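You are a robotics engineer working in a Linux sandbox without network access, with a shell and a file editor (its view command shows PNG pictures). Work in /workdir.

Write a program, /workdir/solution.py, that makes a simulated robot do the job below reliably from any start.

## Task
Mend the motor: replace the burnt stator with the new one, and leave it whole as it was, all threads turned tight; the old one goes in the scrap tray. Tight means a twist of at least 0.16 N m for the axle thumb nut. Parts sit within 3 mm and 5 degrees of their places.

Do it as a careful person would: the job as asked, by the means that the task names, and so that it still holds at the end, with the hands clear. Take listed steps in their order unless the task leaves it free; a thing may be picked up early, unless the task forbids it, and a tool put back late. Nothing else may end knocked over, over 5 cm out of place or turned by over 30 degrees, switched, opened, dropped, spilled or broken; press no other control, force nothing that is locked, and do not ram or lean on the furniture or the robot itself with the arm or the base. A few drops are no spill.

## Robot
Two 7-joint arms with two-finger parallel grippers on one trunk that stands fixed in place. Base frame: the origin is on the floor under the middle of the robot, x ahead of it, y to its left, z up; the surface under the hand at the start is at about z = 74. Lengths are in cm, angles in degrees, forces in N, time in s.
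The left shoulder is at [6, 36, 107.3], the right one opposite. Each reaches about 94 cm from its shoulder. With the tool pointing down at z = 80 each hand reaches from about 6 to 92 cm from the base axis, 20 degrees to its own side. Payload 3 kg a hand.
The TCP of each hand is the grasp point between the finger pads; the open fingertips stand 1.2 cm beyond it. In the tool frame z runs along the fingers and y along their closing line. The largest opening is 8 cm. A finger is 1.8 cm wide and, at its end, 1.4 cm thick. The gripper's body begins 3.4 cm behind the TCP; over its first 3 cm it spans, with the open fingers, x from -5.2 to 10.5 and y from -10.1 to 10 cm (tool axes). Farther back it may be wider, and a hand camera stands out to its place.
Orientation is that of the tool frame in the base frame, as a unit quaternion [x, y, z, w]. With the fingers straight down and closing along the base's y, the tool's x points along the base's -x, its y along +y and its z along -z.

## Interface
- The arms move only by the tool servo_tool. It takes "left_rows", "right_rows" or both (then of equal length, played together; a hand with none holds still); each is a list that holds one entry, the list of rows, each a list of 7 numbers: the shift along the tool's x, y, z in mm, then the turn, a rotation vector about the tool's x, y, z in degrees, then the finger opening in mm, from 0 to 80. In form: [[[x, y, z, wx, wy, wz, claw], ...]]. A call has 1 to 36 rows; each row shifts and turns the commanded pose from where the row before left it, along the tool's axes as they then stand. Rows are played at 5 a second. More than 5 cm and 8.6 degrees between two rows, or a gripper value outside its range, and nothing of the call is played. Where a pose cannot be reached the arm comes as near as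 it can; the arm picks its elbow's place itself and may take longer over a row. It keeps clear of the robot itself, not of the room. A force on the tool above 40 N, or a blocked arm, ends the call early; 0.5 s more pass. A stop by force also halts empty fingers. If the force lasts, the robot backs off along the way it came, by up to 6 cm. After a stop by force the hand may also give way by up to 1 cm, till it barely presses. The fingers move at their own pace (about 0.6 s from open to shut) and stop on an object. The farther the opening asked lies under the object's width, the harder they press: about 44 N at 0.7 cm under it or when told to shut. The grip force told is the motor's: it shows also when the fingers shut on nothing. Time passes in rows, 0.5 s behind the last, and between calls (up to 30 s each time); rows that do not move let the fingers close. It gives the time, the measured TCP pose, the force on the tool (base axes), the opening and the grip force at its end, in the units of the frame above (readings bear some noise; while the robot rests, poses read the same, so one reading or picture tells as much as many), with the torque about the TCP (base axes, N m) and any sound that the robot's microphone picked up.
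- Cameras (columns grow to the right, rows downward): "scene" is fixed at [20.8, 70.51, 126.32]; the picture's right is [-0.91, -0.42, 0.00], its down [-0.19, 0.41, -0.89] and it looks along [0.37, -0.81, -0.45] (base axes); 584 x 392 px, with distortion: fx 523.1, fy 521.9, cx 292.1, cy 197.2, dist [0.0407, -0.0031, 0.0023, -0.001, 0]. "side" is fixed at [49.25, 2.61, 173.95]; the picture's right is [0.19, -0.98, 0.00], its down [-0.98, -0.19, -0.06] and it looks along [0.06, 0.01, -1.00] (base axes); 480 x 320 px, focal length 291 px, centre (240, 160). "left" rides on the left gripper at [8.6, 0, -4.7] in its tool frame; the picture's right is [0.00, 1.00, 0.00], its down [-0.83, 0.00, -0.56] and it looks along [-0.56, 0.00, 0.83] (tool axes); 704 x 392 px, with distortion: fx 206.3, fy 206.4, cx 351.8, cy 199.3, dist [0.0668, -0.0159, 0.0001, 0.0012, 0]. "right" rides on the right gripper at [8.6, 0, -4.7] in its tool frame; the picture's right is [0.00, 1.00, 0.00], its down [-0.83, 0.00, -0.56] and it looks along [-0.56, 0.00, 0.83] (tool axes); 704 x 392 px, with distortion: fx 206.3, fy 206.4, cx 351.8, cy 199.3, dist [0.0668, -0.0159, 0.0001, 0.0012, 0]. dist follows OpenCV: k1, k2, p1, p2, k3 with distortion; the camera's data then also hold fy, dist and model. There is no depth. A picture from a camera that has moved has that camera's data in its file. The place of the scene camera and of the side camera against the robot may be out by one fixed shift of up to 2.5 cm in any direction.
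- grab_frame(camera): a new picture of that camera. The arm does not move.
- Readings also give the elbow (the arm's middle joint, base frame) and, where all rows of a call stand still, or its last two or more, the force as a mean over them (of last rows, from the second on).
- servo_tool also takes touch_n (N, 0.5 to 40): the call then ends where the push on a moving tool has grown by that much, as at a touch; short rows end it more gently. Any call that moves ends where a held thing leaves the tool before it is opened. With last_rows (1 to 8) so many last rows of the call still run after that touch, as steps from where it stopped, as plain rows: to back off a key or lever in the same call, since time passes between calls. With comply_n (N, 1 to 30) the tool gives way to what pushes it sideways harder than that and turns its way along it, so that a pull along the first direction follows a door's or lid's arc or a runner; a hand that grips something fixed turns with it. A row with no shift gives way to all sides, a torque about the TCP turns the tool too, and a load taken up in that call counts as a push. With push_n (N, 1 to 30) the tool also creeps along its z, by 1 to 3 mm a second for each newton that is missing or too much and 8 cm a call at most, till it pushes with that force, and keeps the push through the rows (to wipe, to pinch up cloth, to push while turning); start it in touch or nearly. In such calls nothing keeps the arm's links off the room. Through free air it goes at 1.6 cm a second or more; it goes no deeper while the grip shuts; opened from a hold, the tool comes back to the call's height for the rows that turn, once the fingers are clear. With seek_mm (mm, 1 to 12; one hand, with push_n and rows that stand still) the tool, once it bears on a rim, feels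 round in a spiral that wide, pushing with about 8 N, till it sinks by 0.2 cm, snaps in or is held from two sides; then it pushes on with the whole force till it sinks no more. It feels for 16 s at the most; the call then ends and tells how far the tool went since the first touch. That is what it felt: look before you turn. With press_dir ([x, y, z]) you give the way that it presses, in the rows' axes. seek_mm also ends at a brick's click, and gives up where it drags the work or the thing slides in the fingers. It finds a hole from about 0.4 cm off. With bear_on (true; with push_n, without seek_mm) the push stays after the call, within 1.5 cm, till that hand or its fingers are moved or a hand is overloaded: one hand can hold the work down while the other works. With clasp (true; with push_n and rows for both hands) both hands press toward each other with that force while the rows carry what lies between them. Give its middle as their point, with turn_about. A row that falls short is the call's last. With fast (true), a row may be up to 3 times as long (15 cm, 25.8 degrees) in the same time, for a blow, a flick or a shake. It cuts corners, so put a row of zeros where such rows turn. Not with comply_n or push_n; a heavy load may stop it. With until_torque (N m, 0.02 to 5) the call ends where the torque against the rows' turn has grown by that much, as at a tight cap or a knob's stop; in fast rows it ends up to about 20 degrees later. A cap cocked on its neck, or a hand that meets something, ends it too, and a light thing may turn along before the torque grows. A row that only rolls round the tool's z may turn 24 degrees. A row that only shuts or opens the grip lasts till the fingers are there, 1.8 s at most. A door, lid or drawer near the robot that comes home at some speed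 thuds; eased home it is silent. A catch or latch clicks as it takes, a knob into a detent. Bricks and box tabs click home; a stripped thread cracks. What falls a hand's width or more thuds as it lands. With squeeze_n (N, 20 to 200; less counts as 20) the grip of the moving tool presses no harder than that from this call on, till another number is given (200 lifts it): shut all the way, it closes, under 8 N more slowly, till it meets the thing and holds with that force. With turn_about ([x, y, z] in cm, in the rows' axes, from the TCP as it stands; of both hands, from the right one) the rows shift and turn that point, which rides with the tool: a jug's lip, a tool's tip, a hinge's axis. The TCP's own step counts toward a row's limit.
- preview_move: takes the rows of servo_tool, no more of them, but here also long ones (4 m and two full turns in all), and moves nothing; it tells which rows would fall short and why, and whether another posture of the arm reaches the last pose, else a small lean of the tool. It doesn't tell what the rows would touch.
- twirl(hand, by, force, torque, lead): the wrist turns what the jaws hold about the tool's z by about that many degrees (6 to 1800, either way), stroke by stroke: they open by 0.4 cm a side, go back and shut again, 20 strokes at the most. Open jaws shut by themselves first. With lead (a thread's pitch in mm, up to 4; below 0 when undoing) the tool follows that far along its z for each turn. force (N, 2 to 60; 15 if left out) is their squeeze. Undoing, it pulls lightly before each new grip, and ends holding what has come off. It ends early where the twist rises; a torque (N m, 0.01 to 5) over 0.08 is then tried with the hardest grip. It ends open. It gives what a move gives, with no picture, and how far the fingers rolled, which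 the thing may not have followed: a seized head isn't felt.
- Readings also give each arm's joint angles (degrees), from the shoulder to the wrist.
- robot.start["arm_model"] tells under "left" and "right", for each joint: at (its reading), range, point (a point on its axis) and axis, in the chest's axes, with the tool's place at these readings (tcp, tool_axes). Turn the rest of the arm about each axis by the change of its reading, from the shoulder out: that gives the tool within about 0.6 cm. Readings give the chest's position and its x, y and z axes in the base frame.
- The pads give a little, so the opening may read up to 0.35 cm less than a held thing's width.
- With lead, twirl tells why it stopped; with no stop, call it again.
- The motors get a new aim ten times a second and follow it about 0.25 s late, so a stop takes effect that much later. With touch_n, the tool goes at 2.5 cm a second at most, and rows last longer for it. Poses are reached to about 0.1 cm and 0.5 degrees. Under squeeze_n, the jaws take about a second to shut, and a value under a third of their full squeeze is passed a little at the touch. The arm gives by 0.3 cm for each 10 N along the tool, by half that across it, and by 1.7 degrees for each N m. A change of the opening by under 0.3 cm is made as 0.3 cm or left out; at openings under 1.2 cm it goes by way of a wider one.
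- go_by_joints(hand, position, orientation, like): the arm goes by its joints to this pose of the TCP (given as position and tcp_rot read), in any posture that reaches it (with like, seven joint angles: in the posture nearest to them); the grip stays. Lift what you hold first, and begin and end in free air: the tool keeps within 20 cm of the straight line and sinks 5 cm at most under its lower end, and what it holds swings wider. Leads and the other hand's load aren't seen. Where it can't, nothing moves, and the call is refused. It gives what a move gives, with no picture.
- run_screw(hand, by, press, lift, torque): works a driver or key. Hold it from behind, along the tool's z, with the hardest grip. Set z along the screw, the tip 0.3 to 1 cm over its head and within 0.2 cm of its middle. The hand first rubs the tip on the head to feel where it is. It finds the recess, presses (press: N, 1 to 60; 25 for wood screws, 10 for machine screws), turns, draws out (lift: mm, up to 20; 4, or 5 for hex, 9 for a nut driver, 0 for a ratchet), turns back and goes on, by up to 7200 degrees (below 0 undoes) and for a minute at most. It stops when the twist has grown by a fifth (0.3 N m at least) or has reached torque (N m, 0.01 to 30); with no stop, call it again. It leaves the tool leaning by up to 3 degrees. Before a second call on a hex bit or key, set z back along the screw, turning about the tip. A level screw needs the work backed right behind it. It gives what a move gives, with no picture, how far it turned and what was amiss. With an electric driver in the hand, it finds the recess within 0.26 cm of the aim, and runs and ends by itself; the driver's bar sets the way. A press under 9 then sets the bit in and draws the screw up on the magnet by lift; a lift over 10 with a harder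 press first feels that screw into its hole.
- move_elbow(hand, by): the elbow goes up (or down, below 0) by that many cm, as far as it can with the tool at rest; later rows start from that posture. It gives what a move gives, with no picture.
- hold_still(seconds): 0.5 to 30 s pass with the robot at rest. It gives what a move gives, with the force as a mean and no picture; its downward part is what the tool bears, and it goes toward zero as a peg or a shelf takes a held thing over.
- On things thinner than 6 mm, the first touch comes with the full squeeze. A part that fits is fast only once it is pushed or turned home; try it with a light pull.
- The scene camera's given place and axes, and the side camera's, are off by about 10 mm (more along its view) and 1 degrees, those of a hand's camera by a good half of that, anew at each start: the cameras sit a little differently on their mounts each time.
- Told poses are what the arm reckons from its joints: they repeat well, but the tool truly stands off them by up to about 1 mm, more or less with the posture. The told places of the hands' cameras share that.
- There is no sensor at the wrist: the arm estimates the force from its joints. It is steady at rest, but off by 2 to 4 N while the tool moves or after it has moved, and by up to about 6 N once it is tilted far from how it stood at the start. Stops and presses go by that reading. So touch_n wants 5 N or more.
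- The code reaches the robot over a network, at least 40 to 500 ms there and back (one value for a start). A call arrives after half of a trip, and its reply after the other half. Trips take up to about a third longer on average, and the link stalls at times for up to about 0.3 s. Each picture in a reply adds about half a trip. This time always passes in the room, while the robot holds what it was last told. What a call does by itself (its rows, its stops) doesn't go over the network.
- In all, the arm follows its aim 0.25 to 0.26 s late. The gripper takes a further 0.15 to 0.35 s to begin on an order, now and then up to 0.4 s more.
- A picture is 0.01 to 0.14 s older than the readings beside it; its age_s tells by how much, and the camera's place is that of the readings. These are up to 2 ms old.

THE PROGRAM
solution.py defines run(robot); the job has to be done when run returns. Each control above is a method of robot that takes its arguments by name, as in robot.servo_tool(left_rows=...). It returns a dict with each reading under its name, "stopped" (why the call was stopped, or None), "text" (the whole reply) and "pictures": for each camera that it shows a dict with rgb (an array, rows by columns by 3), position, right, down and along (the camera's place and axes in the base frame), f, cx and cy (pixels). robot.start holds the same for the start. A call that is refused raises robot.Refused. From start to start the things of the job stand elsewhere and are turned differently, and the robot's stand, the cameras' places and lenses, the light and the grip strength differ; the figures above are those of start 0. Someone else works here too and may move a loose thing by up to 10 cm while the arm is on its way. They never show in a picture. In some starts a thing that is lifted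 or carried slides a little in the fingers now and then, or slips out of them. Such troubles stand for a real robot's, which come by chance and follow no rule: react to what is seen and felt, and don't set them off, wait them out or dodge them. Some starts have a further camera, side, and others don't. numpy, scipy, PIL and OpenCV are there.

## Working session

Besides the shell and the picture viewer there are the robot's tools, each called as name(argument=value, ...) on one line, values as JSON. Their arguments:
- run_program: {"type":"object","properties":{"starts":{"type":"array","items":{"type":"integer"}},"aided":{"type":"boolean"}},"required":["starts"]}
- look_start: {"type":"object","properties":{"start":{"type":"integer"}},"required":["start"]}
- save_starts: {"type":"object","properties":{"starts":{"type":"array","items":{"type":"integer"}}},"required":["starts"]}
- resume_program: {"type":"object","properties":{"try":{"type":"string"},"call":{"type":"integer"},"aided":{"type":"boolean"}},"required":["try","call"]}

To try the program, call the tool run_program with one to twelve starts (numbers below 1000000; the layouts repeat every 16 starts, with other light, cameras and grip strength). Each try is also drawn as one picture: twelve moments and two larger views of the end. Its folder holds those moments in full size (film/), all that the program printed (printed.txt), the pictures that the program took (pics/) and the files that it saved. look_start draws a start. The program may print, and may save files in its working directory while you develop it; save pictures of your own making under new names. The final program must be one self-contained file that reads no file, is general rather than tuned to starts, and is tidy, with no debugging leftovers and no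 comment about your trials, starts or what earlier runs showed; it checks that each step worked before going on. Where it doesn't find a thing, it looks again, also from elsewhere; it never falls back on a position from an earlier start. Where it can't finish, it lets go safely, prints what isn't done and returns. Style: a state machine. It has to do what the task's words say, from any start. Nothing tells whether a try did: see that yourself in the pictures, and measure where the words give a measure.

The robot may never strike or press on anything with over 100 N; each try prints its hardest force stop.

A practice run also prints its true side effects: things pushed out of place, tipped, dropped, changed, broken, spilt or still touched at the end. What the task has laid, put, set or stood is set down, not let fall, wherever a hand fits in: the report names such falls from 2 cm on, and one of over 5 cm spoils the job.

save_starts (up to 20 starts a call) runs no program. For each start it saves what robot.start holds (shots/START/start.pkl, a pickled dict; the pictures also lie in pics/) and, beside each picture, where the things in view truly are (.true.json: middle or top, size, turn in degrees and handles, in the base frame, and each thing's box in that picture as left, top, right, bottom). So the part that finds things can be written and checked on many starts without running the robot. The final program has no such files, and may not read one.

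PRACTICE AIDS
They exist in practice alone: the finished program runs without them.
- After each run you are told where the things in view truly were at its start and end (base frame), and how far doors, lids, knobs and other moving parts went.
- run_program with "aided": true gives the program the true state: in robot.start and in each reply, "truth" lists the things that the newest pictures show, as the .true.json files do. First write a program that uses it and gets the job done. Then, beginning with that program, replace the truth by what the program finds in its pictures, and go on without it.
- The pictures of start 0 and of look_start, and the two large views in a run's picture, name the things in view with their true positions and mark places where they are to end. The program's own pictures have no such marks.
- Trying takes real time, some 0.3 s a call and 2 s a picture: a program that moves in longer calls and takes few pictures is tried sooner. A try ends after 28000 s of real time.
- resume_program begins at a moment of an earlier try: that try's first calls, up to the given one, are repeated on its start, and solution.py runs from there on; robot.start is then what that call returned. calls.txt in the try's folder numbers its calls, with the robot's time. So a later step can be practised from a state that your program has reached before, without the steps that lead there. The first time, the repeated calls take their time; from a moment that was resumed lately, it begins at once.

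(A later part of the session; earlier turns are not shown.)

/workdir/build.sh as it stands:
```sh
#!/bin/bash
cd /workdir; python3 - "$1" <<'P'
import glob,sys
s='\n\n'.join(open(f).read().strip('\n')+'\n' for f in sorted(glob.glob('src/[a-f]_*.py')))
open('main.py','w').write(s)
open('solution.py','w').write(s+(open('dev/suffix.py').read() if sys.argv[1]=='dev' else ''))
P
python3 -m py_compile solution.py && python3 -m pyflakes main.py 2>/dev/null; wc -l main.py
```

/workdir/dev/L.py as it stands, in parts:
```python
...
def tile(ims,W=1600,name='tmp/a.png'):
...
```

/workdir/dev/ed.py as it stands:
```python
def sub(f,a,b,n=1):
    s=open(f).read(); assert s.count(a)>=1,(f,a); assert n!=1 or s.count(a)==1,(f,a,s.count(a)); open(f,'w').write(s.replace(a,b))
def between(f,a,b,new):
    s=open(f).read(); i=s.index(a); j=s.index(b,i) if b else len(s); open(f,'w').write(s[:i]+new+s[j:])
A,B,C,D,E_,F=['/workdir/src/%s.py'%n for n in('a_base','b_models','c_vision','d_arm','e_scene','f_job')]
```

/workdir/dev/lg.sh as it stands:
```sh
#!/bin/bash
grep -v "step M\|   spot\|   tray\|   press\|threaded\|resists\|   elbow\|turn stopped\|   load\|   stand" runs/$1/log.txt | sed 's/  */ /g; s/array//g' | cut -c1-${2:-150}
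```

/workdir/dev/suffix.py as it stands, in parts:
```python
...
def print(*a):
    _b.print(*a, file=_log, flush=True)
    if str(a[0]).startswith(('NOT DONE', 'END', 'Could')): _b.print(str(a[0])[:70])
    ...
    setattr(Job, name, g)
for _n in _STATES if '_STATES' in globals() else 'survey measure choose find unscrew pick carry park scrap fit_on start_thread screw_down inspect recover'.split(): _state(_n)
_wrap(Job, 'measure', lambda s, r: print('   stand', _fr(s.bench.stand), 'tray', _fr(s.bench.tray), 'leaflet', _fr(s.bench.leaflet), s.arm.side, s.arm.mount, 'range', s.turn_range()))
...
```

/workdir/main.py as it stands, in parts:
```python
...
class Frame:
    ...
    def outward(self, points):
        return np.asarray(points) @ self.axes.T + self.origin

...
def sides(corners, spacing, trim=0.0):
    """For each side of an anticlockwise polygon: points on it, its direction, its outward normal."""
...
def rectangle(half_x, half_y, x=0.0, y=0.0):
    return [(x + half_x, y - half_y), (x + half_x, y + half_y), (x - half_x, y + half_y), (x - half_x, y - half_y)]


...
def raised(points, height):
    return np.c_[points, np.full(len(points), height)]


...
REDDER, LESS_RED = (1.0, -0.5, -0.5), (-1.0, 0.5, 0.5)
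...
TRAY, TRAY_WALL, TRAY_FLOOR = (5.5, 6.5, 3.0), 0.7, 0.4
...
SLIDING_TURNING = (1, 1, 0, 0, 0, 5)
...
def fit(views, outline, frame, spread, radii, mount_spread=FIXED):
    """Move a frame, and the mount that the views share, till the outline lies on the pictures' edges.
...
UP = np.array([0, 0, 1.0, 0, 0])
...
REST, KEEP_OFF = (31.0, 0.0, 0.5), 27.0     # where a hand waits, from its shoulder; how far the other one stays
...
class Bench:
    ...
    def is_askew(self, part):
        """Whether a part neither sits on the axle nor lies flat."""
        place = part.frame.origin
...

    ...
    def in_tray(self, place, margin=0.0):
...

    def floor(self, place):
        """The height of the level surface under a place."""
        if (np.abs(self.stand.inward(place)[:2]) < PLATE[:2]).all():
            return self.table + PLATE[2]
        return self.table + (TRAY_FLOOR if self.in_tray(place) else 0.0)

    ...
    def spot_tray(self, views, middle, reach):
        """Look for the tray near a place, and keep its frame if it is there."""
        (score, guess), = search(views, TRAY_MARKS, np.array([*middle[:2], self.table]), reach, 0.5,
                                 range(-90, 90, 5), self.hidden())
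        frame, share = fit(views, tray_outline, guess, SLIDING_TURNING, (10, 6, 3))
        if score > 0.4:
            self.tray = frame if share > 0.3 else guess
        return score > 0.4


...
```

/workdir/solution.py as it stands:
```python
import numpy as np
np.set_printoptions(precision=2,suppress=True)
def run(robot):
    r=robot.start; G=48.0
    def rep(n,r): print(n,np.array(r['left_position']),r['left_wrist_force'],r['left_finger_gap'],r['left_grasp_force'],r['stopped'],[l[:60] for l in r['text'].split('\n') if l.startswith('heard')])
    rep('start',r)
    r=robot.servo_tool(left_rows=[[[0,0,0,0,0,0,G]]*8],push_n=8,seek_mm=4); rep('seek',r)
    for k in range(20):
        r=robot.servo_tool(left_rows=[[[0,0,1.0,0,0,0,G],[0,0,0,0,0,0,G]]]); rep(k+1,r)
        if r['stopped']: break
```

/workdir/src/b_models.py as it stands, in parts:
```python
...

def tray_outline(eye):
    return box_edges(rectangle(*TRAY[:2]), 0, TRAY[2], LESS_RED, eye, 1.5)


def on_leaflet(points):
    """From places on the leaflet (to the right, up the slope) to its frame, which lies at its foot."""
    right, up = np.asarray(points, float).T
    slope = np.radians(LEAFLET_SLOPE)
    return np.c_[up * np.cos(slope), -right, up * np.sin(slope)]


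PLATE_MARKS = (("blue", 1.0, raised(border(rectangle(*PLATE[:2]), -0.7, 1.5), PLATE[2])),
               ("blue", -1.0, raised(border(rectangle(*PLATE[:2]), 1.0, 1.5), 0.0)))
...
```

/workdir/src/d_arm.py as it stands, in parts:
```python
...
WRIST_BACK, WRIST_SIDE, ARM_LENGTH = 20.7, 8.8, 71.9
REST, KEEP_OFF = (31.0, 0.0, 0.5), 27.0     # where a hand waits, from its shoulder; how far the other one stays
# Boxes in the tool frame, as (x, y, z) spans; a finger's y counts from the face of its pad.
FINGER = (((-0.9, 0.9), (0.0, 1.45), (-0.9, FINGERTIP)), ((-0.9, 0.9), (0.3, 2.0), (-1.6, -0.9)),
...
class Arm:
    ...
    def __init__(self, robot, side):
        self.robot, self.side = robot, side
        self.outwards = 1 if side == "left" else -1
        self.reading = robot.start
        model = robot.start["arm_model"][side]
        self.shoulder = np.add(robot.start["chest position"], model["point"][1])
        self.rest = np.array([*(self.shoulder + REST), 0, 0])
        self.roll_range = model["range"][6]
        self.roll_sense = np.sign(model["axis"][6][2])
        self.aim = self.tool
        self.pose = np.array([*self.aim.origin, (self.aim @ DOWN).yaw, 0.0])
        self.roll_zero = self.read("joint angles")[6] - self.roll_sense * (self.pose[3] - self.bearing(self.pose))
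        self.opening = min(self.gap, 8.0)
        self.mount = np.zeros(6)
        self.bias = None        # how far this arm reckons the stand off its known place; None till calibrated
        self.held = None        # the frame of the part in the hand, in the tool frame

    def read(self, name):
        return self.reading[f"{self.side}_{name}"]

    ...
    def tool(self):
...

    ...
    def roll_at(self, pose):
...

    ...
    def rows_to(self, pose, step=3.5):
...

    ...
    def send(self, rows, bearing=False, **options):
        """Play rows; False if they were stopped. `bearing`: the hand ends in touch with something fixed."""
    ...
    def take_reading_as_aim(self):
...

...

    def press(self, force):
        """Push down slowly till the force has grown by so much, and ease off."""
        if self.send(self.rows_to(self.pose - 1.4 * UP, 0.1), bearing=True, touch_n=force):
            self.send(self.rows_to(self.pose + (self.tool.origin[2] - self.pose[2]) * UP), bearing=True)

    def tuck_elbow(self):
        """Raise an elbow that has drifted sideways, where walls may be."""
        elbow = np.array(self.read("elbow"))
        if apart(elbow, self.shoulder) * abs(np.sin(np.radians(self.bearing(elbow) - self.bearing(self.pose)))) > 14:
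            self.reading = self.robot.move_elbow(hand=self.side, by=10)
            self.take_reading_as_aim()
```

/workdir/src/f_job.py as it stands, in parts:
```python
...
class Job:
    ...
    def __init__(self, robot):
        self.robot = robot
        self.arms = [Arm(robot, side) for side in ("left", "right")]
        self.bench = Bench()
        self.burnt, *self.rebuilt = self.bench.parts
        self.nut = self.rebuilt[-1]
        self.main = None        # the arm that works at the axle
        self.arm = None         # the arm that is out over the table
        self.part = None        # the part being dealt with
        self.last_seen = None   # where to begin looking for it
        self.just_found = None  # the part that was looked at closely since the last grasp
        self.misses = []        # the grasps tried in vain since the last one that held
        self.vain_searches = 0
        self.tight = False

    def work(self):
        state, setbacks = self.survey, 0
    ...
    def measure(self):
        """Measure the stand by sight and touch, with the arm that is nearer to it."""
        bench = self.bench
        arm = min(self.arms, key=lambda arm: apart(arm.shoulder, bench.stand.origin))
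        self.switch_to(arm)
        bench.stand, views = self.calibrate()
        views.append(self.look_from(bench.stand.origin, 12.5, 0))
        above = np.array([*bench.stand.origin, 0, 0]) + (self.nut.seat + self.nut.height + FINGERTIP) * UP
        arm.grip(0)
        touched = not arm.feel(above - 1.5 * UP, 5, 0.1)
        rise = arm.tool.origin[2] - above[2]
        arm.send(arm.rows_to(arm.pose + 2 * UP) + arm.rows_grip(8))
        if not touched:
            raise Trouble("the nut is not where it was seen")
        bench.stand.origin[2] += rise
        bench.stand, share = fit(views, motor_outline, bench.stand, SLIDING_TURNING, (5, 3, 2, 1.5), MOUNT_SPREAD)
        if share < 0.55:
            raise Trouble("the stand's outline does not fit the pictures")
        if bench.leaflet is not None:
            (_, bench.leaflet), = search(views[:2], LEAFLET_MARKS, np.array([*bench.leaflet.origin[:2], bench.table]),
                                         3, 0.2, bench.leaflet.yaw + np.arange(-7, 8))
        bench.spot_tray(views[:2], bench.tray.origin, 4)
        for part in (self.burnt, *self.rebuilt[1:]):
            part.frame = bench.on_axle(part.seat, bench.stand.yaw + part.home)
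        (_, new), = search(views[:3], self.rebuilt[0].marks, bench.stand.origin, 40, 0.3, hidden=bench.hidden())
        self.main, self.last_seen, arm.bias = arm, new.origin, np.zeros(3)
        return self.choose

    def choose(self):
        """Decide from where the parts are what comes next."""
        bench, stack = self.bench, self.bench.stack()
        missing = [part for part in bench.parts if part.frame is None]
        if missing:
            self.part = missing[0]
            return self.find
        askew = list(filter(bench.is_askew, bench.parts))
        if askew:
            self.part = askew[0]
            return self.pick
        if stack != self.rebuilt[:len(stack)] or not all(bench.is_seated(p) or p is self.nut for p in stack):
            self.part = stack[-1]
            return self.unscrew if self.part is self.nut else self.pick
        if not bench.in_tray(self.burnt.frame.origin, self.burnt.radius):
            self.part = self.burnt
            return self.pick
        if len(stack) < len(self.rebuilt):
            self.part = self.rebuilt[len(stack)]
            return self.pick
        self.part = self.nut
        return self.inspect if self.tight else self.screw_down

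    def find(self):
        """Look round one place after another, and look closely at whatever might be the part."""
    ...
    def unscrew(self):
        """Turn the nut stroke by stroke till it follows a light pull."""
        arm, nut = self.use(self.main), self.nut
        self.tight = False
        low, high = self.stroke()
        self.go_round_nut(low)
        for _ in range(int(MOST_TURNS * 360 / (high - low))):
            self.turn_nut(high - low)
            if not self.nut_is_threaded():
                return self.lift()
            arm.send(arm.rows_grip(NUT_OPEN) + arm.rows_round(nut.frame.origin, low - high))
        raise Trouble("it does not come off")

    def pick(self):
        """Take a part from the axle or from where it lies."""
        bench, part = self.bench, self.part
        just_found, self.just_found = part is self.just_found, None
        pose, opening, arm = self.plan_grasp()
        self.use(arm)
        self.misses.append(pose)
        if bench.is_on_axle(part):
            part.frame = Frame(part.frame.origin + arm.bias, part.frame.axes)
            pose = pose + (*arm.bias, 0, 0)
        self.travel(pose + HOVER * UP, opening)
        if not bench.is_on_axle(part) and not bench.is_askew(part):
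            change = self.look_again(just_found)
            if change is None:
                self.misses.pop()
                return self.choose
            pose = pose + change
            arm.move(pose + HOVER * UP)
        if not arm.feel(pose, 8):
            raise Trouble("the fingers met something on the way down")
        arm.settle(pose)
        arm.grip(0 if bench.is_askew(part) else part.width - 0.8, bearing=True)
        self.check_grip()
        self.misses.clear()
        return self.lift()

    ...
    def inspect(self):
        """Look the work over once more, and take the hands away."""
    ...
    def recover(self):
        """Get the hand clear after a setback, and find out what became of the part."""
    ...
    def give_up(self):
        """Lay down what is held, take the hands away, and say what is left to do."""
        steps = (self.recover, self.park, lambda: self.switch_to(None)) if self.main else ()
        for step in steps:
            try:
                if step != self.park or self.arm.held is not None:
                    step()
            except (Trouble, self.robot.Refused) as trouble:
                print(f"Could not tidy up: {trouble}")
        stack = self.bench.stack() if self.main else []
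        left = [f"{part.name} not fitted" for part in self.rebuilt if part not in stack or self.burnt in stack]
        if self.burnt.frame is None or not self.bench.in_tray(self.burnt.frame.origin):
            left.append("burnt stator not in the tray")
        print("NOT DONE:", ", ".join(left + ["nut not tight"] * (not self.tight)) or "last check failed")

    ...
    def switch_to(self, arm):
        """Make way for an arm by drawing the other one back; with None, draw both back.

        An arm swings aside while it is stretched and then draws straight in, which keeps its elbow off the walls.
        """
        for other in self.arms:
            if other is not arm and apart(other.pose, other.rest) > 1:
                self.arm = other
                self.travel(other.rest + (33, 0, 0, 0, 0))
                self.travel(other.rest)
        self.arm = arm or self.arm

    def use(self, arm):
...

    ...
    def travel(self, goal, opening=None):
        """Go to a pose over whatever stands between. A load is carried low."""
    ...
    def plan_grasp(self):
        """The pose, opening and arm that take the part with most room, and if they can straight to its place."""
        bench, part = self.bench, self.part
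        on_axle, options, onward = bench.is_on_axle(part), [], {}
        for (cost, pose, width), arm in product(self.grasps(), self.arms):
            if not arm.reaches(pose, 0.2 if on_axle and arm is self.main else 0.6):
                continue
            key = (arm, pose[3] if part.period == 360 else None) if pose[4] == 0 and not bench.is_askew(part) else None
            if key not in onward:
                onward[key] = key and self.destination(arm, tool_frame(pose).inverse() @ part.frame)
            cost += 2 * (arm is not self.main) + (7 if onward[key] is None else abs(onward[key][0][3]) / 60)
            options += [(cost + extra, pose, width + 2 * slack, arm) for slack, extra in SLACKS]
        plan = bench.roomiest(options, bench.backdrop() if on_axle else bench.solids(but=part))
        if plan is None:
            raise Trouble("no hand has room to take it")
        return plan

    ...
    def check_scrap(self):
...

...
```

```bash
cd /workdir && cp -r src tmp/src_028 && python3 - <<'P'
exec(open('dev/ed.py').read())
between(B,'def tray_outline(eye):','def on_leaflet','''def tray_outline(eye):
    """The rim of the sides that face away; of the others the ends of the foot, clear of the label."""
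    rims, feet = (sides(rectangle(TRAY[0] - inset, TRAY[1] - inset), 0.25, 1.2) for inset in (0.07, 0.3))
    edges = []
    for (rim, along, out), (foot, _, _) in zip(rims, feet):
        facing = (eye[:2] - foot[0]) @ out > 0.08 * eye[2]
        points = raised(foot[np.abs(foot @ along) > 3.1], 0.05) if facing else raised(rim, TRAY[2] - 0.05)
        edges.append((points, np.tile([*along, 0], (len(points), 1)), LESS_RED))
    return edges


''')
sub(B,'push=25','push=30')
sub(E_,'''        frame, share = fit(views, tray_outline, guess, SLIDING_TURNING, (10, 6, 3))
''','''        frame, share = max((fit(views, tray_outline, start, SLIDING_TURNING, (20, 12, 6, 3))
                            for start in (guess, self.tray)), key=lambda result: result[1])
''')
sub(E_,'''    def floor(self, place):''','''    def is_scrapped(self, part):
        """Whether a part lies in the tray, in any attitude."""
        if part.frame is None:
            return False
        middle = part.frame.outward((0, 0, part.height / 2))
        return self.in_tray(middle, TRAY_WALL + 0.5) and middle[2] < self.table + TRAY[2] + 0.2

    def floor(self, place):''')
between(D,'    def press(self, force):','    def tuck_elbow','''    def press(self, force):
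        """Push down in small steps till the work gives way or the push has reached a force; then ease off."""
        before = self.tool.origin[2]
        for step in (0.3, 0.3, *[0.12] * 12):
            if (not self.send(self.rows_to(self.pose - step * UP, 0.15), bearing=True)
                    or self.tool.origin[2] < before - 0.1 or self.read("wrist_force")[2] > force):
                break
        self.send(self.rows_to(self.pose + (self.tool.origin[2] - self.pose[2]) * UP), bearing=True)

    @property
    def is_wound_up(self):
        """Whether the shoulder has twisted so far that it would soon meet its stop."""
        return abs(self.read("joint angles")[0]) > 85

    def unwind(self):
        """Take the plain posture for the present pose, which has to lie straight ahead of the shoulder."""
        like = list(self.read("joint angles"))
        like[:3], like[4], like[6] = (0.0, 20.0, 0.0), 0.0, float(self.roll_at(self.pose))
        self.reading = self.robot.go_by_joints(
            hand=self.side, position=self.read("position"), orientation=self.read("tcp_rot"), like=like)
        self.take_reading_as_aim()

''')
sub(D,'''        self.rest = np.array([*(self.shoulder + REST), 0, 0])
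''','''        self.rest, self.stretched = (np.array([*(self.shoulder + place), 0, 0]) for place in (REST, STRETCHED))
''')
sub(D,'''REST, KEEP_OFF = (31.0, 0.0, 0.5), 27.0     # where a hand waits, from its shoulder; how far the other one stays
''','''REST, STRETCHED = (31, 0, 0.5), (64, 0, 0.5)    # places in free air, from the shoulder
KEEP_OFF = 27.0                             # how far a hand stays from where the other one rests
''')
sub(F,'''                self.travel(other.rest + (33, 0, 0, 0, 0))
''','''                self.travel(other.stretched)
''')
sub(F,'''        self.switch_to(arm)
        if arm.bias is None:''','''        self.switch_to(arm)
        if arm.is_wound_up:
            self.travel(arm.stretched)
            arm.unwind()
        if arm.bias is None:''')
sub(F,'''        askew = list(filter(bench.is_askew, bench.parts))
''','''        askew = list(filter(bench.is_askew, self.rebuilt if bench.is_scrapped(self.burnt) else bench.parts))
''')
sub(F,'''        if not bench.in_tray(self.burnt.frame.origin, self.burnt.radius):
            self.part = self.burnt''','''        if not bench.is_scrapped(self.burnt):
            self.part = self.burnt''')
sub(F,'''        self.use(self.main)
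        self.part = self.burnt
        self.check_scrap()
        if self.burnt.frame is None or not self.bench.in_tray(self.burnt.frame.origin, self.burnt.radius):
            return self.choose
''','''        self.use(self.main)
        self.part = self.burnt
        self.check_scrap()
        if self.burnt.frame is None:
            self.find()
        if not self.bench.is_scrapped(self.burnt):
            return self.choose
''')
sub(F,'''        if self.burnt.frame is None or not self.bench.in_tray(self.burnt.frame.origin):
''','''        if not (self.main and self.bench.is_scrapped(self.burnt)):
''')
sub(F,'''            key = (arm, pose[3] if part.period == 360 else None) if pose[4] == 0 and not bench.is_askew(part) else None
''','''            direct = not bench.is_askew(part) and (pose[4] % 15 if part is self.burnt else pose[4]) == 0
            key = (arm, pose[3] if part.period == 360 else None, pose[4]) if direct else None
''')
P
./build.sh dev; sed -n '/def inspect/,/def recover/p' src/f_job.py
```

```text
1648 main.py
    def inspect(self):
        """Look the work over once more, and take the hands away."""
        self.use(self.main)
        self.part = self.burnt
        self.check_scrap()
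        if self.burnt.frame is None:
            self.find()
        if not self.bench.is_scrapped(self.burnt):
            return self.choose
        self.switch_to(None)
        print("The motor is mended: new stator in, nut tight, burnt stator in the tray.")
        return None

    def recover(self):
```

```bash
cd /workdir && python3 - <<'P'
exec(open('dev/ed.py').read())
between(F,'    def inspect(self):','    def recover(self):','''    def inspect(self):
        """Look once more whether the burnt stator lies in the tray."""
        self.use(self.main)
        self.part, self.inspected = self.burnt, True
        self.check_scrap()
        return self.choose

    def finish(self):
        """Take the hands away."""
        self.switch_to(None)
        print("The motor is mended: new stator in, nut tight, burnt stator in the tray.")

''')
sub(F,'''        self.part = self.nut
        return self.inspect if self.tight else self.screw_down
''','''        if not self.tight:
            self.part = self.nut
            return self.screw_down
        return self.finish if self.inspected else self.inspect
''')
sub(F,'''        self.tight = False

    def work''','''        self.tight = self.inspected = False

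    def work''')
sub(F,'''        just_found, self.just_found = part is self.just_found, None
''','''        just_found, self.just_found, self.inspected = part is self.just_found, None, False
''')
P
sed -i "s/screw_down inspect recover'/screw_down inspect finish recover'/" dev/suffix.py; ./build.sh dev
```

```text
1649 main.py
```

run_program(starts=[121,124,137,140,152,154,150,144,145,147,149,151], aided=true)

```text
start 121: the program ran to its end; ended at 507 s after 301 calls; force stops 0; side effects: none; picture: runs/033_start121/film.png
truly, at the start (base frame, cm): new stator middle [58.4, -15.5, 74.7], turned 78.0 degrees; brass collar middle [50.5, -11.0, 81.5], turned -90.0 degrees; motor bell middle [50.5, -11.0, 79.9], turned -90.0 degrees; axle thumb nut middle [50.5, -11.0, 82.6], turned -90.0 degrees; burnt stator middle [50.5, -11.0, 79.5], turned -90.0 degrees; scrap tray top [52.0, 13.0, 74.4], turned -90.0 degrees; scrap tray middle [52.0, 13.0, 75.5], turned -90.0 degrees; leaflet middle [79.7, -10.0, 87.3], turned -103.0 degrees
truly, at the end (base frame, cm): new stator middle [50.5, -11.0, 79.5], turned -90.0 degrees; brass collar middle [50.5, -11.0, 81.5], turned -90.0 degrees; motor bell middle [50.5, -11.0, 79.9], turned -89.0 degrees; axle thumb nut middle [50.5, -11.0, 82.6], turned -78.0 degrees; burnt stator middle [52.1, 12.9, 75.1], turned -61.0 degrees; scrap tray top [52.0, 13.0, 74.4], turned -90.0 degrees; scrap tray middle [52.0, 13.0, 75.5], turned -90.0 degrees
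END calls 301 t 507 cpu 14

start 124: the program ran to its end; ended at 888 s after 449 calls; force stops 0; side effects: none; picture: runs/033_start124/film.png
truly, at the start (base frame, cm): new stator middle [62.4, -28.9, 74.7], turned -126.0 degrees; brass collar middle [80.5, -11.0, 81.5], turned -90.0 degrees; motor bell middle [80.5, -11.0, 79.9], turned -90.0 degrees; axle thumb nut middle [80.5, -11.0, 82.6], turned -90.0 degrees; burnt stator middle [80.5, -11.0, 79.5], turned -90.0 degrees; scrap tray top [82.0, 13.0, 74.4], turned -90.0 degrees; scrap tray middle [82.0, 13.0, 75.5], turned -90.0 degrees; leaflet middle [96.4, -20.4, 87.3], turned -93.0 degrees
truly, at the end (base frame, cm): brass collar middle [80.5, -11.0, 81.5], turned -151.0 degrees; motor bell middle [80.5, -11.0, 79.9], turned -97.0 degrees; axle thumb nut middle [80.5, -11.0, 82.6], turned -2.0 degrees; burnt stator middle [80.5, 13.0, 75.1], turned -90.0 degrees; scrap tray top [82.0, 13.0, 74.4], turned -90.0 degrees
END calls 449 t 887 cpu 28

start 137: the program ran to its end; ended at 549 s after 309 calls; force stops 0; side effects: none; picture: runs/033_start137/film.png
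truly, at the start (base frame, cm): new stator middle [58.4, -15.4, 74.7], turned 78.0 degrees; brass collar middle [50.5, -11.0, 81.5], turned -90.0 degrees; motor bell middle [50.5, -11.0, 79.9], turned -90.0 degrees; axle thumb nut middle [50.5, -11.0, 82.6], turned -90.0 degrees; burnt stator middle [50.5, -11.0, 79.5], turned -90.0 degrees; scrap tray top [52.0, 13.0, 74.4], turned -90.0 degrees; scrap tray middle [52.0, 13.0, 75.5], turned -90.0 degrees; leaflet middle [79.7, -9.9, 87.3], turned -103.0 degrees
truly, at the end (base frame, cm): new stator middle [50.5, -11.0, 79.5], turned -90.0 degrees; brass collar middle [50.5, -11.0, 81.5], turned -90.0 degrees; motor bell middle [50.5, -11.0, 79.9], turned -90.0 degrees; axle thumb nut middle [50.5, -11.0, 82.6], turned -78.0 degrees; burnt stator middle [51.9, 12.9, 75.1], turned -120.0 degrees; scrap tray top [52.0, 13.0, 74.4], turned -90.0 degrees; scrap tray middle [52.0, 13.0, 75.5], turned -90.0 degrees
END calls 309 t 549 cpu 15

start 140: the program ran to its end; ended at 581 s after 337 calls; force stops 0; side effects: none; picture: runs/033_start140/film.png
truly, at the start (base frame, cm): new stator middle [62.4, -28.9, 74.7], turned -126.0 degrees; brass collar middle [80.5, -11.0, 81.5], turned -90.0 degrees; motor bell middle [80.5, -11.0, 79.9], turned -90.0 degrees; axle thumb nut middle [80.5, -11.0, 82.6], turned -90.0 degrees; burnt stator middle [80.5, -11.0, 79.5], turned -90.0 degrees; scrap tray top [82.0, 13.0, 74.4], turned -90.0 degrees; scrap tray middle [82.0, 13.0, 75.5], turned -90.0 degrees
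truly, at the end (base frame, cm): new stator middle [80.5, -11.0, 79.5], turned -90.0 degrees; motor bell middle [80.5, -11.0, 79.9], turned -89.0 degrees; axle thumb nut middle [80.5, -11.0, 82.6], turned -84.0 degrees; burnt stator middle [80.5, 12.9, 75.1], turned -90.0 degrees; scrap tray top [82.0, 13.0, 74.4], turned -90.0 degrees
END calls 337 t 581 cpu 20

start 152: the program ran to its end; ended at 657 s after 306 calls; force stops 0; side effects: none; picture: runs/033_start152/film.png
truly, at the start (base frame, cm): new stator middle [83.8, -2.7, 74.7], turned -94.0 degrees; brass collar middle [75.5, -1.0, 81.5], turned -90.0 degrees; motor bell middle [75.5, -1.0, 79.9], turned -90.0 degrees; axle thumb nut middle [75.5, -1.0, 82.6], turned -90.0 degrees; burnt stator middle [75.5, -1.0, 79.5], turned -90.0 degrees; scrap tray top [77.0, 23.0, 74.4], turned -90.0 degrees; scrap tray middle [77.0, 23.0, 75.5], turned -90.0 degrees
truly, at the end (base frame, cm): new stator middle [75.5, -1.0, 79.5], turned -91.0 degrees; brass collar middle [75.5, -1.0, 81.5], turned -89.0 degrees; motor bell middle [75.5, -1.0, 79.9], turned -90.0 degrees; axle thumb nut middle [75.5, -1.0, 82.6], turned -82.0 degrees; burnt stator middle [77.0, 22.9, 75.1], turned -60.0 degrees; scrap tray top [77.0, 23.0, 74.4], turned -90.0 degrees
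END calls 306 t 657 cpu 17

start 154: the program ran to its end; ended at 1139 s after 598 calls; force stops 0; side effects: none; picture: runs/033_start154/film.png
truly, at the start (base frame, cm): new stator middle [66.3, -18.0, 74.7], turned 164.0 degrees; brass collar middle [75.5, 4.0, 81.5], turned -90.0 degrees; motor bell middle [75.5, 4.0, 79.9], turned -90.0 degrees; axle thumb nut middle [75.5, 4.0, 82.6], turned -90.0 degrees; burnt stator middle [75.5, 4.0, 79.5], turned -90.0 degrees; scrap tray top [65.4, 4.5, 74.4], turned 89.0 degrees; scrap tray middle [65.4, 4.5, 75.5], turned 89.0 degrees
truly, at the end (base frame, cm): new stator middle [75.5, 4.0, 79.5], turned -91.0 degrees; brass collar middle [75.5, 4.0, 81.5], turned -90.0 degrees; motor bell middle [75.5, 4.0, 79.9], turned 91.0 degrees; axle thumb nut middle [75.5, 4.0, 82.6], turned -79.0 degrees; burnt stator middle [64.2, 6.7, 75.1], turned -114.0 degrees; scrap tray top [64.4, 6.7, 74.4], turned 97.0 degrees
END calls 598 t 1138 cpu 85

start 150: the program ran to its end; ended at 641 s after 324 calls; force stops 0; side effects: none; picture: runs/033_start150/film.png
truly, at the start (base frame, cm): new stator middle [86.0, -23.5, 74.7], turned 30.0 degrees; brass collar middle [75.5, -6.0, 81.5], turned -90.0 degrees; motor bell middle [75.5, -6.0, 79.9], turned -90.0 degrees; axle thumb nut middle [75.5, -6.0, 82.6], turned -90.0 degrees; burnt stator middle [75.5, -6.0, 79.5], turned -90.0 degrees; scrap tray top [77.0, 18.0, 74.4], turned -90.0 degrees; scrap tray middle [77.0, 18.0, 75.5], turned -90.0 degrees
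truly, at the end (base frame, cm): new stator middle [75.5, -6.0, 79.5], turned -91.0 degrees; brass collar middle [75.5, -6.0, 81.5], turned -144.0 degrees; motor bell middle [75.5, -6.0, 79.9], turned -98.0 degrees; axle thumb nut middle [75.5, -6.0, 82.6], turned -80.0 degrees; burnt stator middle [77.0, 17.9, 75.1], turned -120.0 degrees; scrap tray top [77.0, 18.0, 74.4], turned -90.0 degrees
END calls 324 t 641 cpu 22

start 144: the program ran to its end; ended at 613 s after 311 calls; force stops 0; side effects: none; picture: runs/033_start144/film.png
truly, at the start (base frame, cm): new stator middle [47.9, -11.1, 74.7], turned 106.0 degrees; brass collar middle [65.5, -1.0, 81.5], turned -90.0 degrees; motor bell middle [65.5, -1.0, 79.9], turned -90.0 degrees; axle thumb nut middle [65.5, -1.0, 82.6], turned -90.0 degrees; burnt stator middle [65.5, -1.0, 79.5], turned -90.0 degrees; scrap tray top [67.0, 23.0, 74.4], turned -90.0 degrees; scrap tray middle [67.0, 23.0, 75.5], turned -90.0 degrees; leaflet middle [91.5, 8.4, 87.3], turned -74.0 degrees
truly, at the end (base frame, cm): new stator middle [65.5, -1.0, 79.5], turned -92.0 degrees; brass collar middle [65.5, -1.0, 81.5], turned -89.0 degrees; motor bell middle [65.5, -1.0, 79.9], turned -91.0 degrees; axle thumb nut middle [65.5, -1.0, 82.6], turned -77.0 degrees; burnt stator middle [66.9, 23.0, 75.1], turned -60.0 degrees; scrap tray top [67.0, 23.0, 74.4], turned -90.0 degrees
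END calls 311 t 613 cpu 15

start 145: the program ran to its end; ended at 563 s after 290 calls; force stops 0; side effects: none; picture: runs/033_start145/film.png
truly, at the start (base frame, cm): new stator middle [56.7, -10.9, 74.7], turned -9.0 degrees; brass collar middle [70.5, -6.0, 81.5], turned -90.0 degrees; motor bell middle [70.5, -6.0, 79.9], turned -90.0 degrees; axle thumb nut middle [70.5, -6.0, 82.6], turned -90.0 degrees; burnt stator middle [70.5, -6.0, 79.5], turned -90.0 degrees; scrap tray top [72.0, 18.0, 74.4], turned -90.0 degrees; scrap tray middle [72.0, 18.0, 75.5], turned -90.0 degrees; leaflet middle [94.4, 0.3, 87.3], turned -99.0 degrees
truly, at the end (base frame, cm): new stator middle [70.5, -6.0, 79.5], turned -91.0 degrees; brass collar middle [70.5, -6.0, 81.5], turned -90.0 degrees; motor bell middle [70.5, -6.0, 79.9], turned -89.0 degrees; axle thumb nut middle [70.5, -6.0, 82.6], turned -80.0 degrees; burnt stator middle [72.0, 17.8, 75.1], turned -60.0 degrees; scrap tray top [72.0, 18.0, 74.4], turned -90.0 degrees
END calls 290 t 563 cpu 15

start 147: the program ran to its end; ended at 643 s after 377 calls; force stops 0; side effects: none; picture: runs/033_start147/film.png
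truly, at the start (base frame, cm): new stator middle [70.8, -28.1, 74.7], turned 105.0 degrees; brass collar middle [65.5, -11.0, 81.5], turned -90.0 degrees; motor bell middle [65.5, -11.0, 79.9], turned -90.0 degrees; axle thumb nut middle [65.5, -11.0, 82.6], turned -90.0 degrees; burnt stator middle [65.5, -11.0, 79.5], turned -90.0 degrees; scrap tray top [67.0, 13.0, 74.4], turned -90.0 degrees; scrap tray middle [67.0, 13.0, 75.5], turned -90.0 degrees
truly, at the end (base frame, cm): new stator middle [65.5, -11.0, 79.5], turned -90.0 degrees; brass collar middle [65.5, -11.0, 81.5], turned -90.0 degrees; motor bell middle [65.5, -11.0, 79.9], turned -92.0 degrees; axle thumb nut middle [65.5, -11.0, 82.6], turned -38.0 degrees; burnt stator middle [67.0, 13.0, 75.1], turned -60.0 degrees; scrap tray top [67.0, 13.0, 74.4], turned -90.0 degrees
END calls 377 t 643 cpu 26

start 149: the program ran to its end; ended at 626 s after 312 calls; force stops 0; side effects: none; picture: runs/033_start149/film.png
truly, at the start (base frame, cm): new stator middle [55.6, -14.8, 74.7], turned 10.0 degrees; brass collar middle [70.5, -1.0, 81.5], turned -90.0 degrees; motor bell middle [70.5, -1.0, 79.9], turned -90.0 degrees; axle thumb nut middle [70.5, -1.0, 82.6], turned -90.0 degrees; burnt stator middle [70.5, -1.0, 79.5], turned -90.0 degrees; scrap tray top [72.0, 23.0, 74.4], turned -90.0 degrees; scrap tray middle [72.0, 23.0, 75.5], turned -90.0 degrees; leaflet middle [96.1, 9.9, 87.3], turned -101.0 degrees
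truly, at the end (base frame, cm): new stator middle [70.5, -1.0, 79.5], turned -92.0 degrees; brass collar middle [70.5, -1.0, 81.5], turned -90.0 degrees; motor bell middle [70.5, -1.0, 79.9], turned -91.0 degrees; axle thumb nut middle [70.5, -1.0, 82.6], turned -79.0 degrees; burnt stator middle [72.0, 22.8, 75.1], turned -61.0 degrees; scrap tray top [72.0, 23.0, 74.4], turned -90.0 degrees
END calls 312 t 626 cpu 14

start 151: the program ran to its end; ended at 579 s after 307 calls; force stops 0; side effects: none; picture: runs/033_start151/film.png
truly, at the start (base frame, cm): new stator middle [65.2, -14.4, 74.7], turned -60.0 degrees; brass collar middle [75.5, -1.0, 81.5], turned -90.0 degrees; motor bell middle [75.5, -1.0, 79.9], turned -90.0 degrees; axle thumb nut middle [75.5, -1.0, 82.6], turned -90.0 degrees; burnt stator middle [75.5, -1.0, 79.5], turned -90.0 degrees; scrap tray top [77.0, 23.0, 74.4], turned -90.0 degrees; scrap tray middle [77.0, 23.0, 75.5], turned -90.0 degrees
truly, at the end (base frame, cm): new stator middle [75.5, -1.0, 79.5], turned -90.0 degrees; brass collar middle [75.5, -1.0, 81.5], turned -157.0 degrees; motor bell middle [75.5, -1.0, 79.9], turned -111.0 degrees; axle thumb nut middle [75.5, -1.0, 82.6], turned -80.0 degrees; burnt stator middle [76.9, 23.0, 75.1], turned -120.0 degrees; scrap tray top [77.0, 23.0, 74.4], turned -90.0 degrees
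END calls 307 t 579 cpu 14
```

```bash
cd /workdir; for r in runs/033_start*; do echo "$r $(grep -c Setback $r/log.txt) $(grep -h 'heard' $r/log.txt | grep -o "heard: [a-z ]*" | tr '\n' ' ') | $(grep -h 'press 30' $r/log.txt | grep -o 'under [0-9.]*' | tr '\n' ' ') $(tail -2 $r/log.txt | head -1 | cut -c1-30)"; done; for s in 124 154; do echo == $s; dev/lg.sh 033_start$s 170; done
```

```text
runs/033_start121 0 heard: pop heard: snap  | under 4.64  The motor is mended: new stato
runs/033_start124 4 heard: pop heard: snap  | under 4.76  The motor is mended: new stato
runs/033_start137 0 heard: pop heard: snap  | under 4.67  The motor is mended: new stato
runs/033_start140 0 heard: pop heard: snap  | under 4.68  The motor is mended: new stato
runs/033_start144 0 heard: pop heard: snap  | under 4.60  The motor is mended: new stato
runs/033_start145 0 heard: pop heard: snap  | under 4.70  The motor is mended: new stato
runs/033_start147 2 heard: pop heard: snap  | under 4.66  The motor is mended: new stato
runs/033_start149 0 heard: pop heard: snap  | under 4.67  The motor is mended: new stato
runs/033_start150 0 heard: pop heard: snap  | under 4.76  The motor is mended: new stato
runs/033_start151 0 heard: pop heard: snap  | under 4.72  The motor is mended: new stato
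runs/033_start152 0 heard: pop heard: snap  | under 4.68  The motor is mended: new stato
runs/033_start154 4 heard: pop heard: snap  | under 4.65  The motor is mended: new stato
== 124
[0 t0] survey 
[4 t4] measure 
[22 t48] find new stator
 identify v035 new stator at [ 62.54 -28.98 75.36] -> [ 62.5 -28.89 74.06] y143.8 t0 T ([62.4, -28.9], 74.0, -126.0, 0)
[35 t73] unscrew thumb nut
[89 t189] park thumb nut
 parking [ 66.6 -10.98 75.43 0. -0.06] 4.52
 [91] stopped in row 5 (right hand): the held thing left the tool; the commanded pose is now the measured one 
Setback in 'park' (thumb nut): it slipped from the fingers
[91 t192] recover thumb nut
[92 t193] find thumb nut
 identify v102 thumb nut at [ 77.91 -11.02 82.16] -> [ 78.6 -11.03 81.14] y-165.4 t23 T ([78.3, -11.1], 80.4, -108.0, 20)
[102 t208] pick thumb nut
 grasp [ 78.35 -11.05 82.82 7.14 -21. ] 4.5498713547210725 right
[108 t223] park thumb nut
 parking [ 66.94 -11. 75.72 0. 1.92] 4.52
[115 t236] pick collar
 grasp [ 80.54 -10.98 82.46 -22.42 0. ] 3.62 right
[124 t252] park collar
 parking [64.55 -0.98 75.51 0. 0.02] 3.62
[132 t267] pick bell
 grasp [ 80.54 -10.98 80.46 -14.92 0. ] 7.6 right
 [138] stopped in row 7 (right hand): the held thing left the tool; the commanded pose is now the measured one ['heard: pop']
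Setback in 'pick' (bell): it slipped from the fingers
[138 t279] recover bell
[139 t281] find bell
 identify v149 bell at [ 80.58 -11.27 81.36] -> [ 80.54 -10.98 78.92] y30.0 t0 T ([80.5, -11.0], 78.8, -91.0, 0)
[149 t295] pick bell
 grasp [ 80.54 -10.98 80.62 -15. 0. ] 7.6 right
[155 t310] park bell
 parking [ 76.54 -30.99 75.78 0. 0.16] 7.6
[163 t326] pick burnt stator
 grasp [ 80.54 -10.98 80.26 0.08 0. ] 6.6 right
[171 t342] park burnt stator
 parking [64.56 9.02 75.4 0. 0. ] 6.6
[178 t356] pick burnt stator
 grasp [64.62 9.04 75.46 0.08 0. ] 6.6 left
[199 t411] scrap burnt stator
[210 t430] pick new stator
 grasp [ 62.5 -28.89 75.46 -36.18 0. ] 6.6 right
[221 t458] fit_on new stator
Setback in 'fit_on' (new stator): it does not go over the axle
[239 t498] recover new stator
[240 t501] park new stator
 parking [ 64.46 -22.99 75.5 0. 0.29] 6.6
[247 t515] pick new stator
 grasp [ 64.46 -22.98 75.46 0.17 0. ] 6.6 right
[254 t527] fit_on new stator
[263 t542] pick bell
 grasp [ 76.56 -30.92 75.76 -0.49 0. ] 7.6 right
[274 t561] fit_on bell
Setback in 'fit_on' (bell): it does not go over the axle
[298 t612] recover bell
[299 t615] park bell
 parking [ 64.58 -22.99 75.76 0. 0.23] 7.6
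[307 t629] pick bell
 grasp [ 64.64 -22.99 75.76 -2.48 0. ] 7.6 right
[317 t645] fit_on bell
[339 t677] pick collar
 grasp [64.57 -1.01 75.46 0.41 0. ] 3.62 right
[347 t692] fit_on collar
[359 t710] pick thumb nut
 grasp [ 66.52 -11.06 75.46 -15.92 0. ] 4.52 right
[367 t725] fit_on thumb nut
[376 t740] start_thread thumb nut
[380 t748] screw_down thumb nut
 [421] ['heard: snap']
 [435] stopped in row 4 (right hand): the torque grew by the amount asked; the commanded pose is now the measured one 
[443 t871] inspect thumb nut
[446 t877] finish burnt stator
The motor is mended: new stator in, nut tight, burnt stator in the tray.
END calls 449 t 887 cpu 28
== 154
[0 t0] survey 
[4 t3] measure 
[22 t44] find new stator
 identify v032 new stator at [ 66.14 -17.92 75.33] -> [ 66.23 -18.05 74.03] y73.8 t0 T ([66.3, -18.0], 74.0, 164.0, 0)
[32 t64] unscrew thumb nut
[87 t172] park thumb nut
 parking [63.48 19.98 75.38 0. 0.06] 4.52
[95 t186] pick collar
 grasp [75.44 3.98 82.43 22.43 0. ] 3.62 left
[101 t198] park collar
 parking [ 75.5 21.94 75.39 -30. -0.25] 3.62
[108 t211] pick bell
 grasp [75.44 3.98 80.43 14.93 0. ] 7.6 left
 [116] stopped in row 8 (left hand): the held thing left the tool; the commanded pose is now the measured one ['heard: pop']
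Setback in 'pick' (bell): it slipped from the fingers
[116 t224] recover bell
[117 t226] find bell
 identify v126 bell at [75.13 3.99 81.33] -> [75.43 4. 78.89] y31.6 t0 T ([75.5, 4.0], 78.8, -88.0, 0)
[126 t238] pick bell
 grasp [ 75.43 4. 80.59 -13.42 0. ] 7.6 left
[135 t255] park bell
 parking [ 55.46 -12.02 75.74 0. 0.1 ] 7.6
 [137] stopped in row 9 (left hand): the held thing left the tool; the commanded pose is now the measured one 
Setback in 'park' (bell): it slipped from the fingers
[137 t258] recover bell
[138 t260] find bell
 identify v148 bell at [61.74 0.05 76.13] -> None T ([68.0, -9.9], 74.0, 141.0, 180)
 identify v153 bell at [68.04 -9.85 75.33] -> [ 67.99 -10.02 76.44] y-171.6 t176 T ([68.0, -9.9], 74.0, 141.0, 180)
[153 t290] pick bell
 grasp [ 67.93 -9.95 75.85 -6.65 -30. ] 7.711453016945498 left
[162 t308] park bell
 parking [ 55.97 -11.79 77.13 30. 48. ] 7.6
[168 t322] find bell
 identify v178 bell at [61.86 0.21 74.93] -> None T ([55.9, -11.7], 72.9, 121.0, 90)
 identify v183 bell at [61.56 0.21 76.93] -> None T ([55.9, -11.7], 72.9, 121.0, 90)
 identify v188 bell at [68.46 0.21 77.33] -> [70.2 0.8 76.85] y-8.7 t124 T ([55.9, -11.7], 72.9, 121.0, 90)
[188 t360] pick bell
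 grasp [69.25 0.85 76.76 6.28 0. ] 7.859813714918552 left
Setback in 'pick' (bell): it is not between the fingers
[193 t372] recover bell
[195 t375] find bell
 identify v206 bell at [68.1 2.9 76.53] -> None T ([55.9, -11.7], 72.9, 121.0, 90)
 identify v211 bell at [62.1 2.6 77.73] -> None T ([55.9, -11.7], 72.9, 121.0, 90)
 identify v215 bell at [61.2 9.8 77.73] -> None T ([55.9, -11.7], 72.9, 121.0, 90)
 identify v225 bell at [67.04 10.88 77.73] -> None T ([55.9, -11.7], 72.9, 121.0, 90)
 identify v230 bell at [67.64 3.98 78.93] -> None T ([55.9, -11.7], 72.9, 121.0, 90)
 identify v235 bell at [64.04 9.98 79.73] -> None T ([55.9, -11.7], 72.9, 121.0, 90)
 identify v245 bell at [61.74 1.88 75.33] -> None T ([55.9, -11.7], 72.9, 121.0, 90)
 identify v268 bell at [67.64 -1.52 80.13] -> None T ([55.9, -11.7], 72.9, 121.0, 90)
 identify v273 bell at [67.64 -0.02 78.53] -> None T ([55.9, -11.7], 72.9, 121.0, 90)
 identify v278 bell at [67.34 0.88 76.53] -> None T ([55.9, -11.7], 72.9, 121.0, 90)
 identify v293 bell at [67.04 11.88 75.33] -> None T ([55.9, -11.7], 72.9, 121.0, 90)
 identify v298 bell at [67.34 9.18 80.13] -> None T ([55.9, -11.7], 72.9, 121.0, 90)
 identify v302 bell at [66.74 11.88 80.13] -> None T ([55.9, -11.7], 72.9, 121.0, 90)
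 identify v315 bell at [ 56.04 -11.12 76.13] -> [ 56.89 -11.1 76.89] y-71.0 t90 T ([55.9, -11.7], 72.9, 121.0, 90)
[315 t629] pick bell
 grasp [ 55.91 -11.69 77.45 34.03 -30. ] 7.706165402904362 left
[324 t657] park bell
 parking [ 55.94 -11.79 75.86 30. 48. ] 7.6
[330 t671] find bell
 identify v341 bell at [ 55.08 -11.7 74.93] -> [ 55.41 -12.09 74.03] y0.9 t0 T ([55.5, -12.1], 74.0, 61.0, 0)
[341 t688] pick burnt stator
 grasp [75.44 3.98 80.23 -0.07 0. ] 6.6 left
[347 t704] scrap burnt stator
[350 t708] scrap burnt stator
[360 t725] pick new stator
 grasp [ 66.23 -18.05 75.52 -16.21 -6. ] 6.6 left
[371 t743] park new stator
 parking [ 65.47 -12.02 75.51 0. -5.95] 6.6
[378 t755] pick new stator
 grasp [ 65.41 -12.08 75.43 -59.9 0. ] 6.6 left
[386 t769] fit_on new stator
[389 t774] park new stator
 parking [67.4 29.98 75.51 0. -0.07] 6.6
[397 t789] pick new stator
 grasp [67.45 30.02 75.43 -0.5 0. ] 6.6 left
 [404] stopped in row 6 (left hand): the held thing left the tool; the commanded pose is now the measured one 
Setback in 'pick' (new stator): it slipped from the fingers
[404 t800] recover new stator
[405 t802] find new stator
 identify v418 new stator at [67.46 30.01 75.33] -> [67.52 29.95 74.03] y148.9 t0 T ([67.6, 30.0], 74.0, -121.0, 0)
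[418 t824] pick new stator
 grasp [67.52 29.95 75.43 -1.14 0. ] 6.6 left
[427 t846] fit_on new stator
[437 t865] pick bell
 grasp [ 55.41 -12.09 75.73 -14.14 0. ] 7.6 left
[445 t880] fit_on bell
 [461] ['heard: snap']
[465 t907] pick collar
 grasp [ 75.41 21.98 75.43 -30.19 0. ] 3.62 left
[474 t922] fit_on collar
[477 t926] park collar
 parking [ 59.43 -10.02 75.45 0. -0.05] 3.62
[485 t939] pick collar
 grasp [ 59.48 -10.02 75.43 -0.37 0. ] 3.62 left
[495 t954] fit_on collar
[507 t971] pick thumb nut
 grasp [63.43 19.96 75.43 -0.53 0. ] 4.52 left
[515 t984] fit_on thumb nut
[523 t996] start_thread thumb nut
[527 t1002] screw_down thumb nut
[592 t1127] inspect thumb nut
[595 t1130] finish burnt stator
The motor is mended: new stator in, nut tight, burnt stator in the tray.
END calls 598 t 1138 cpu 85
```

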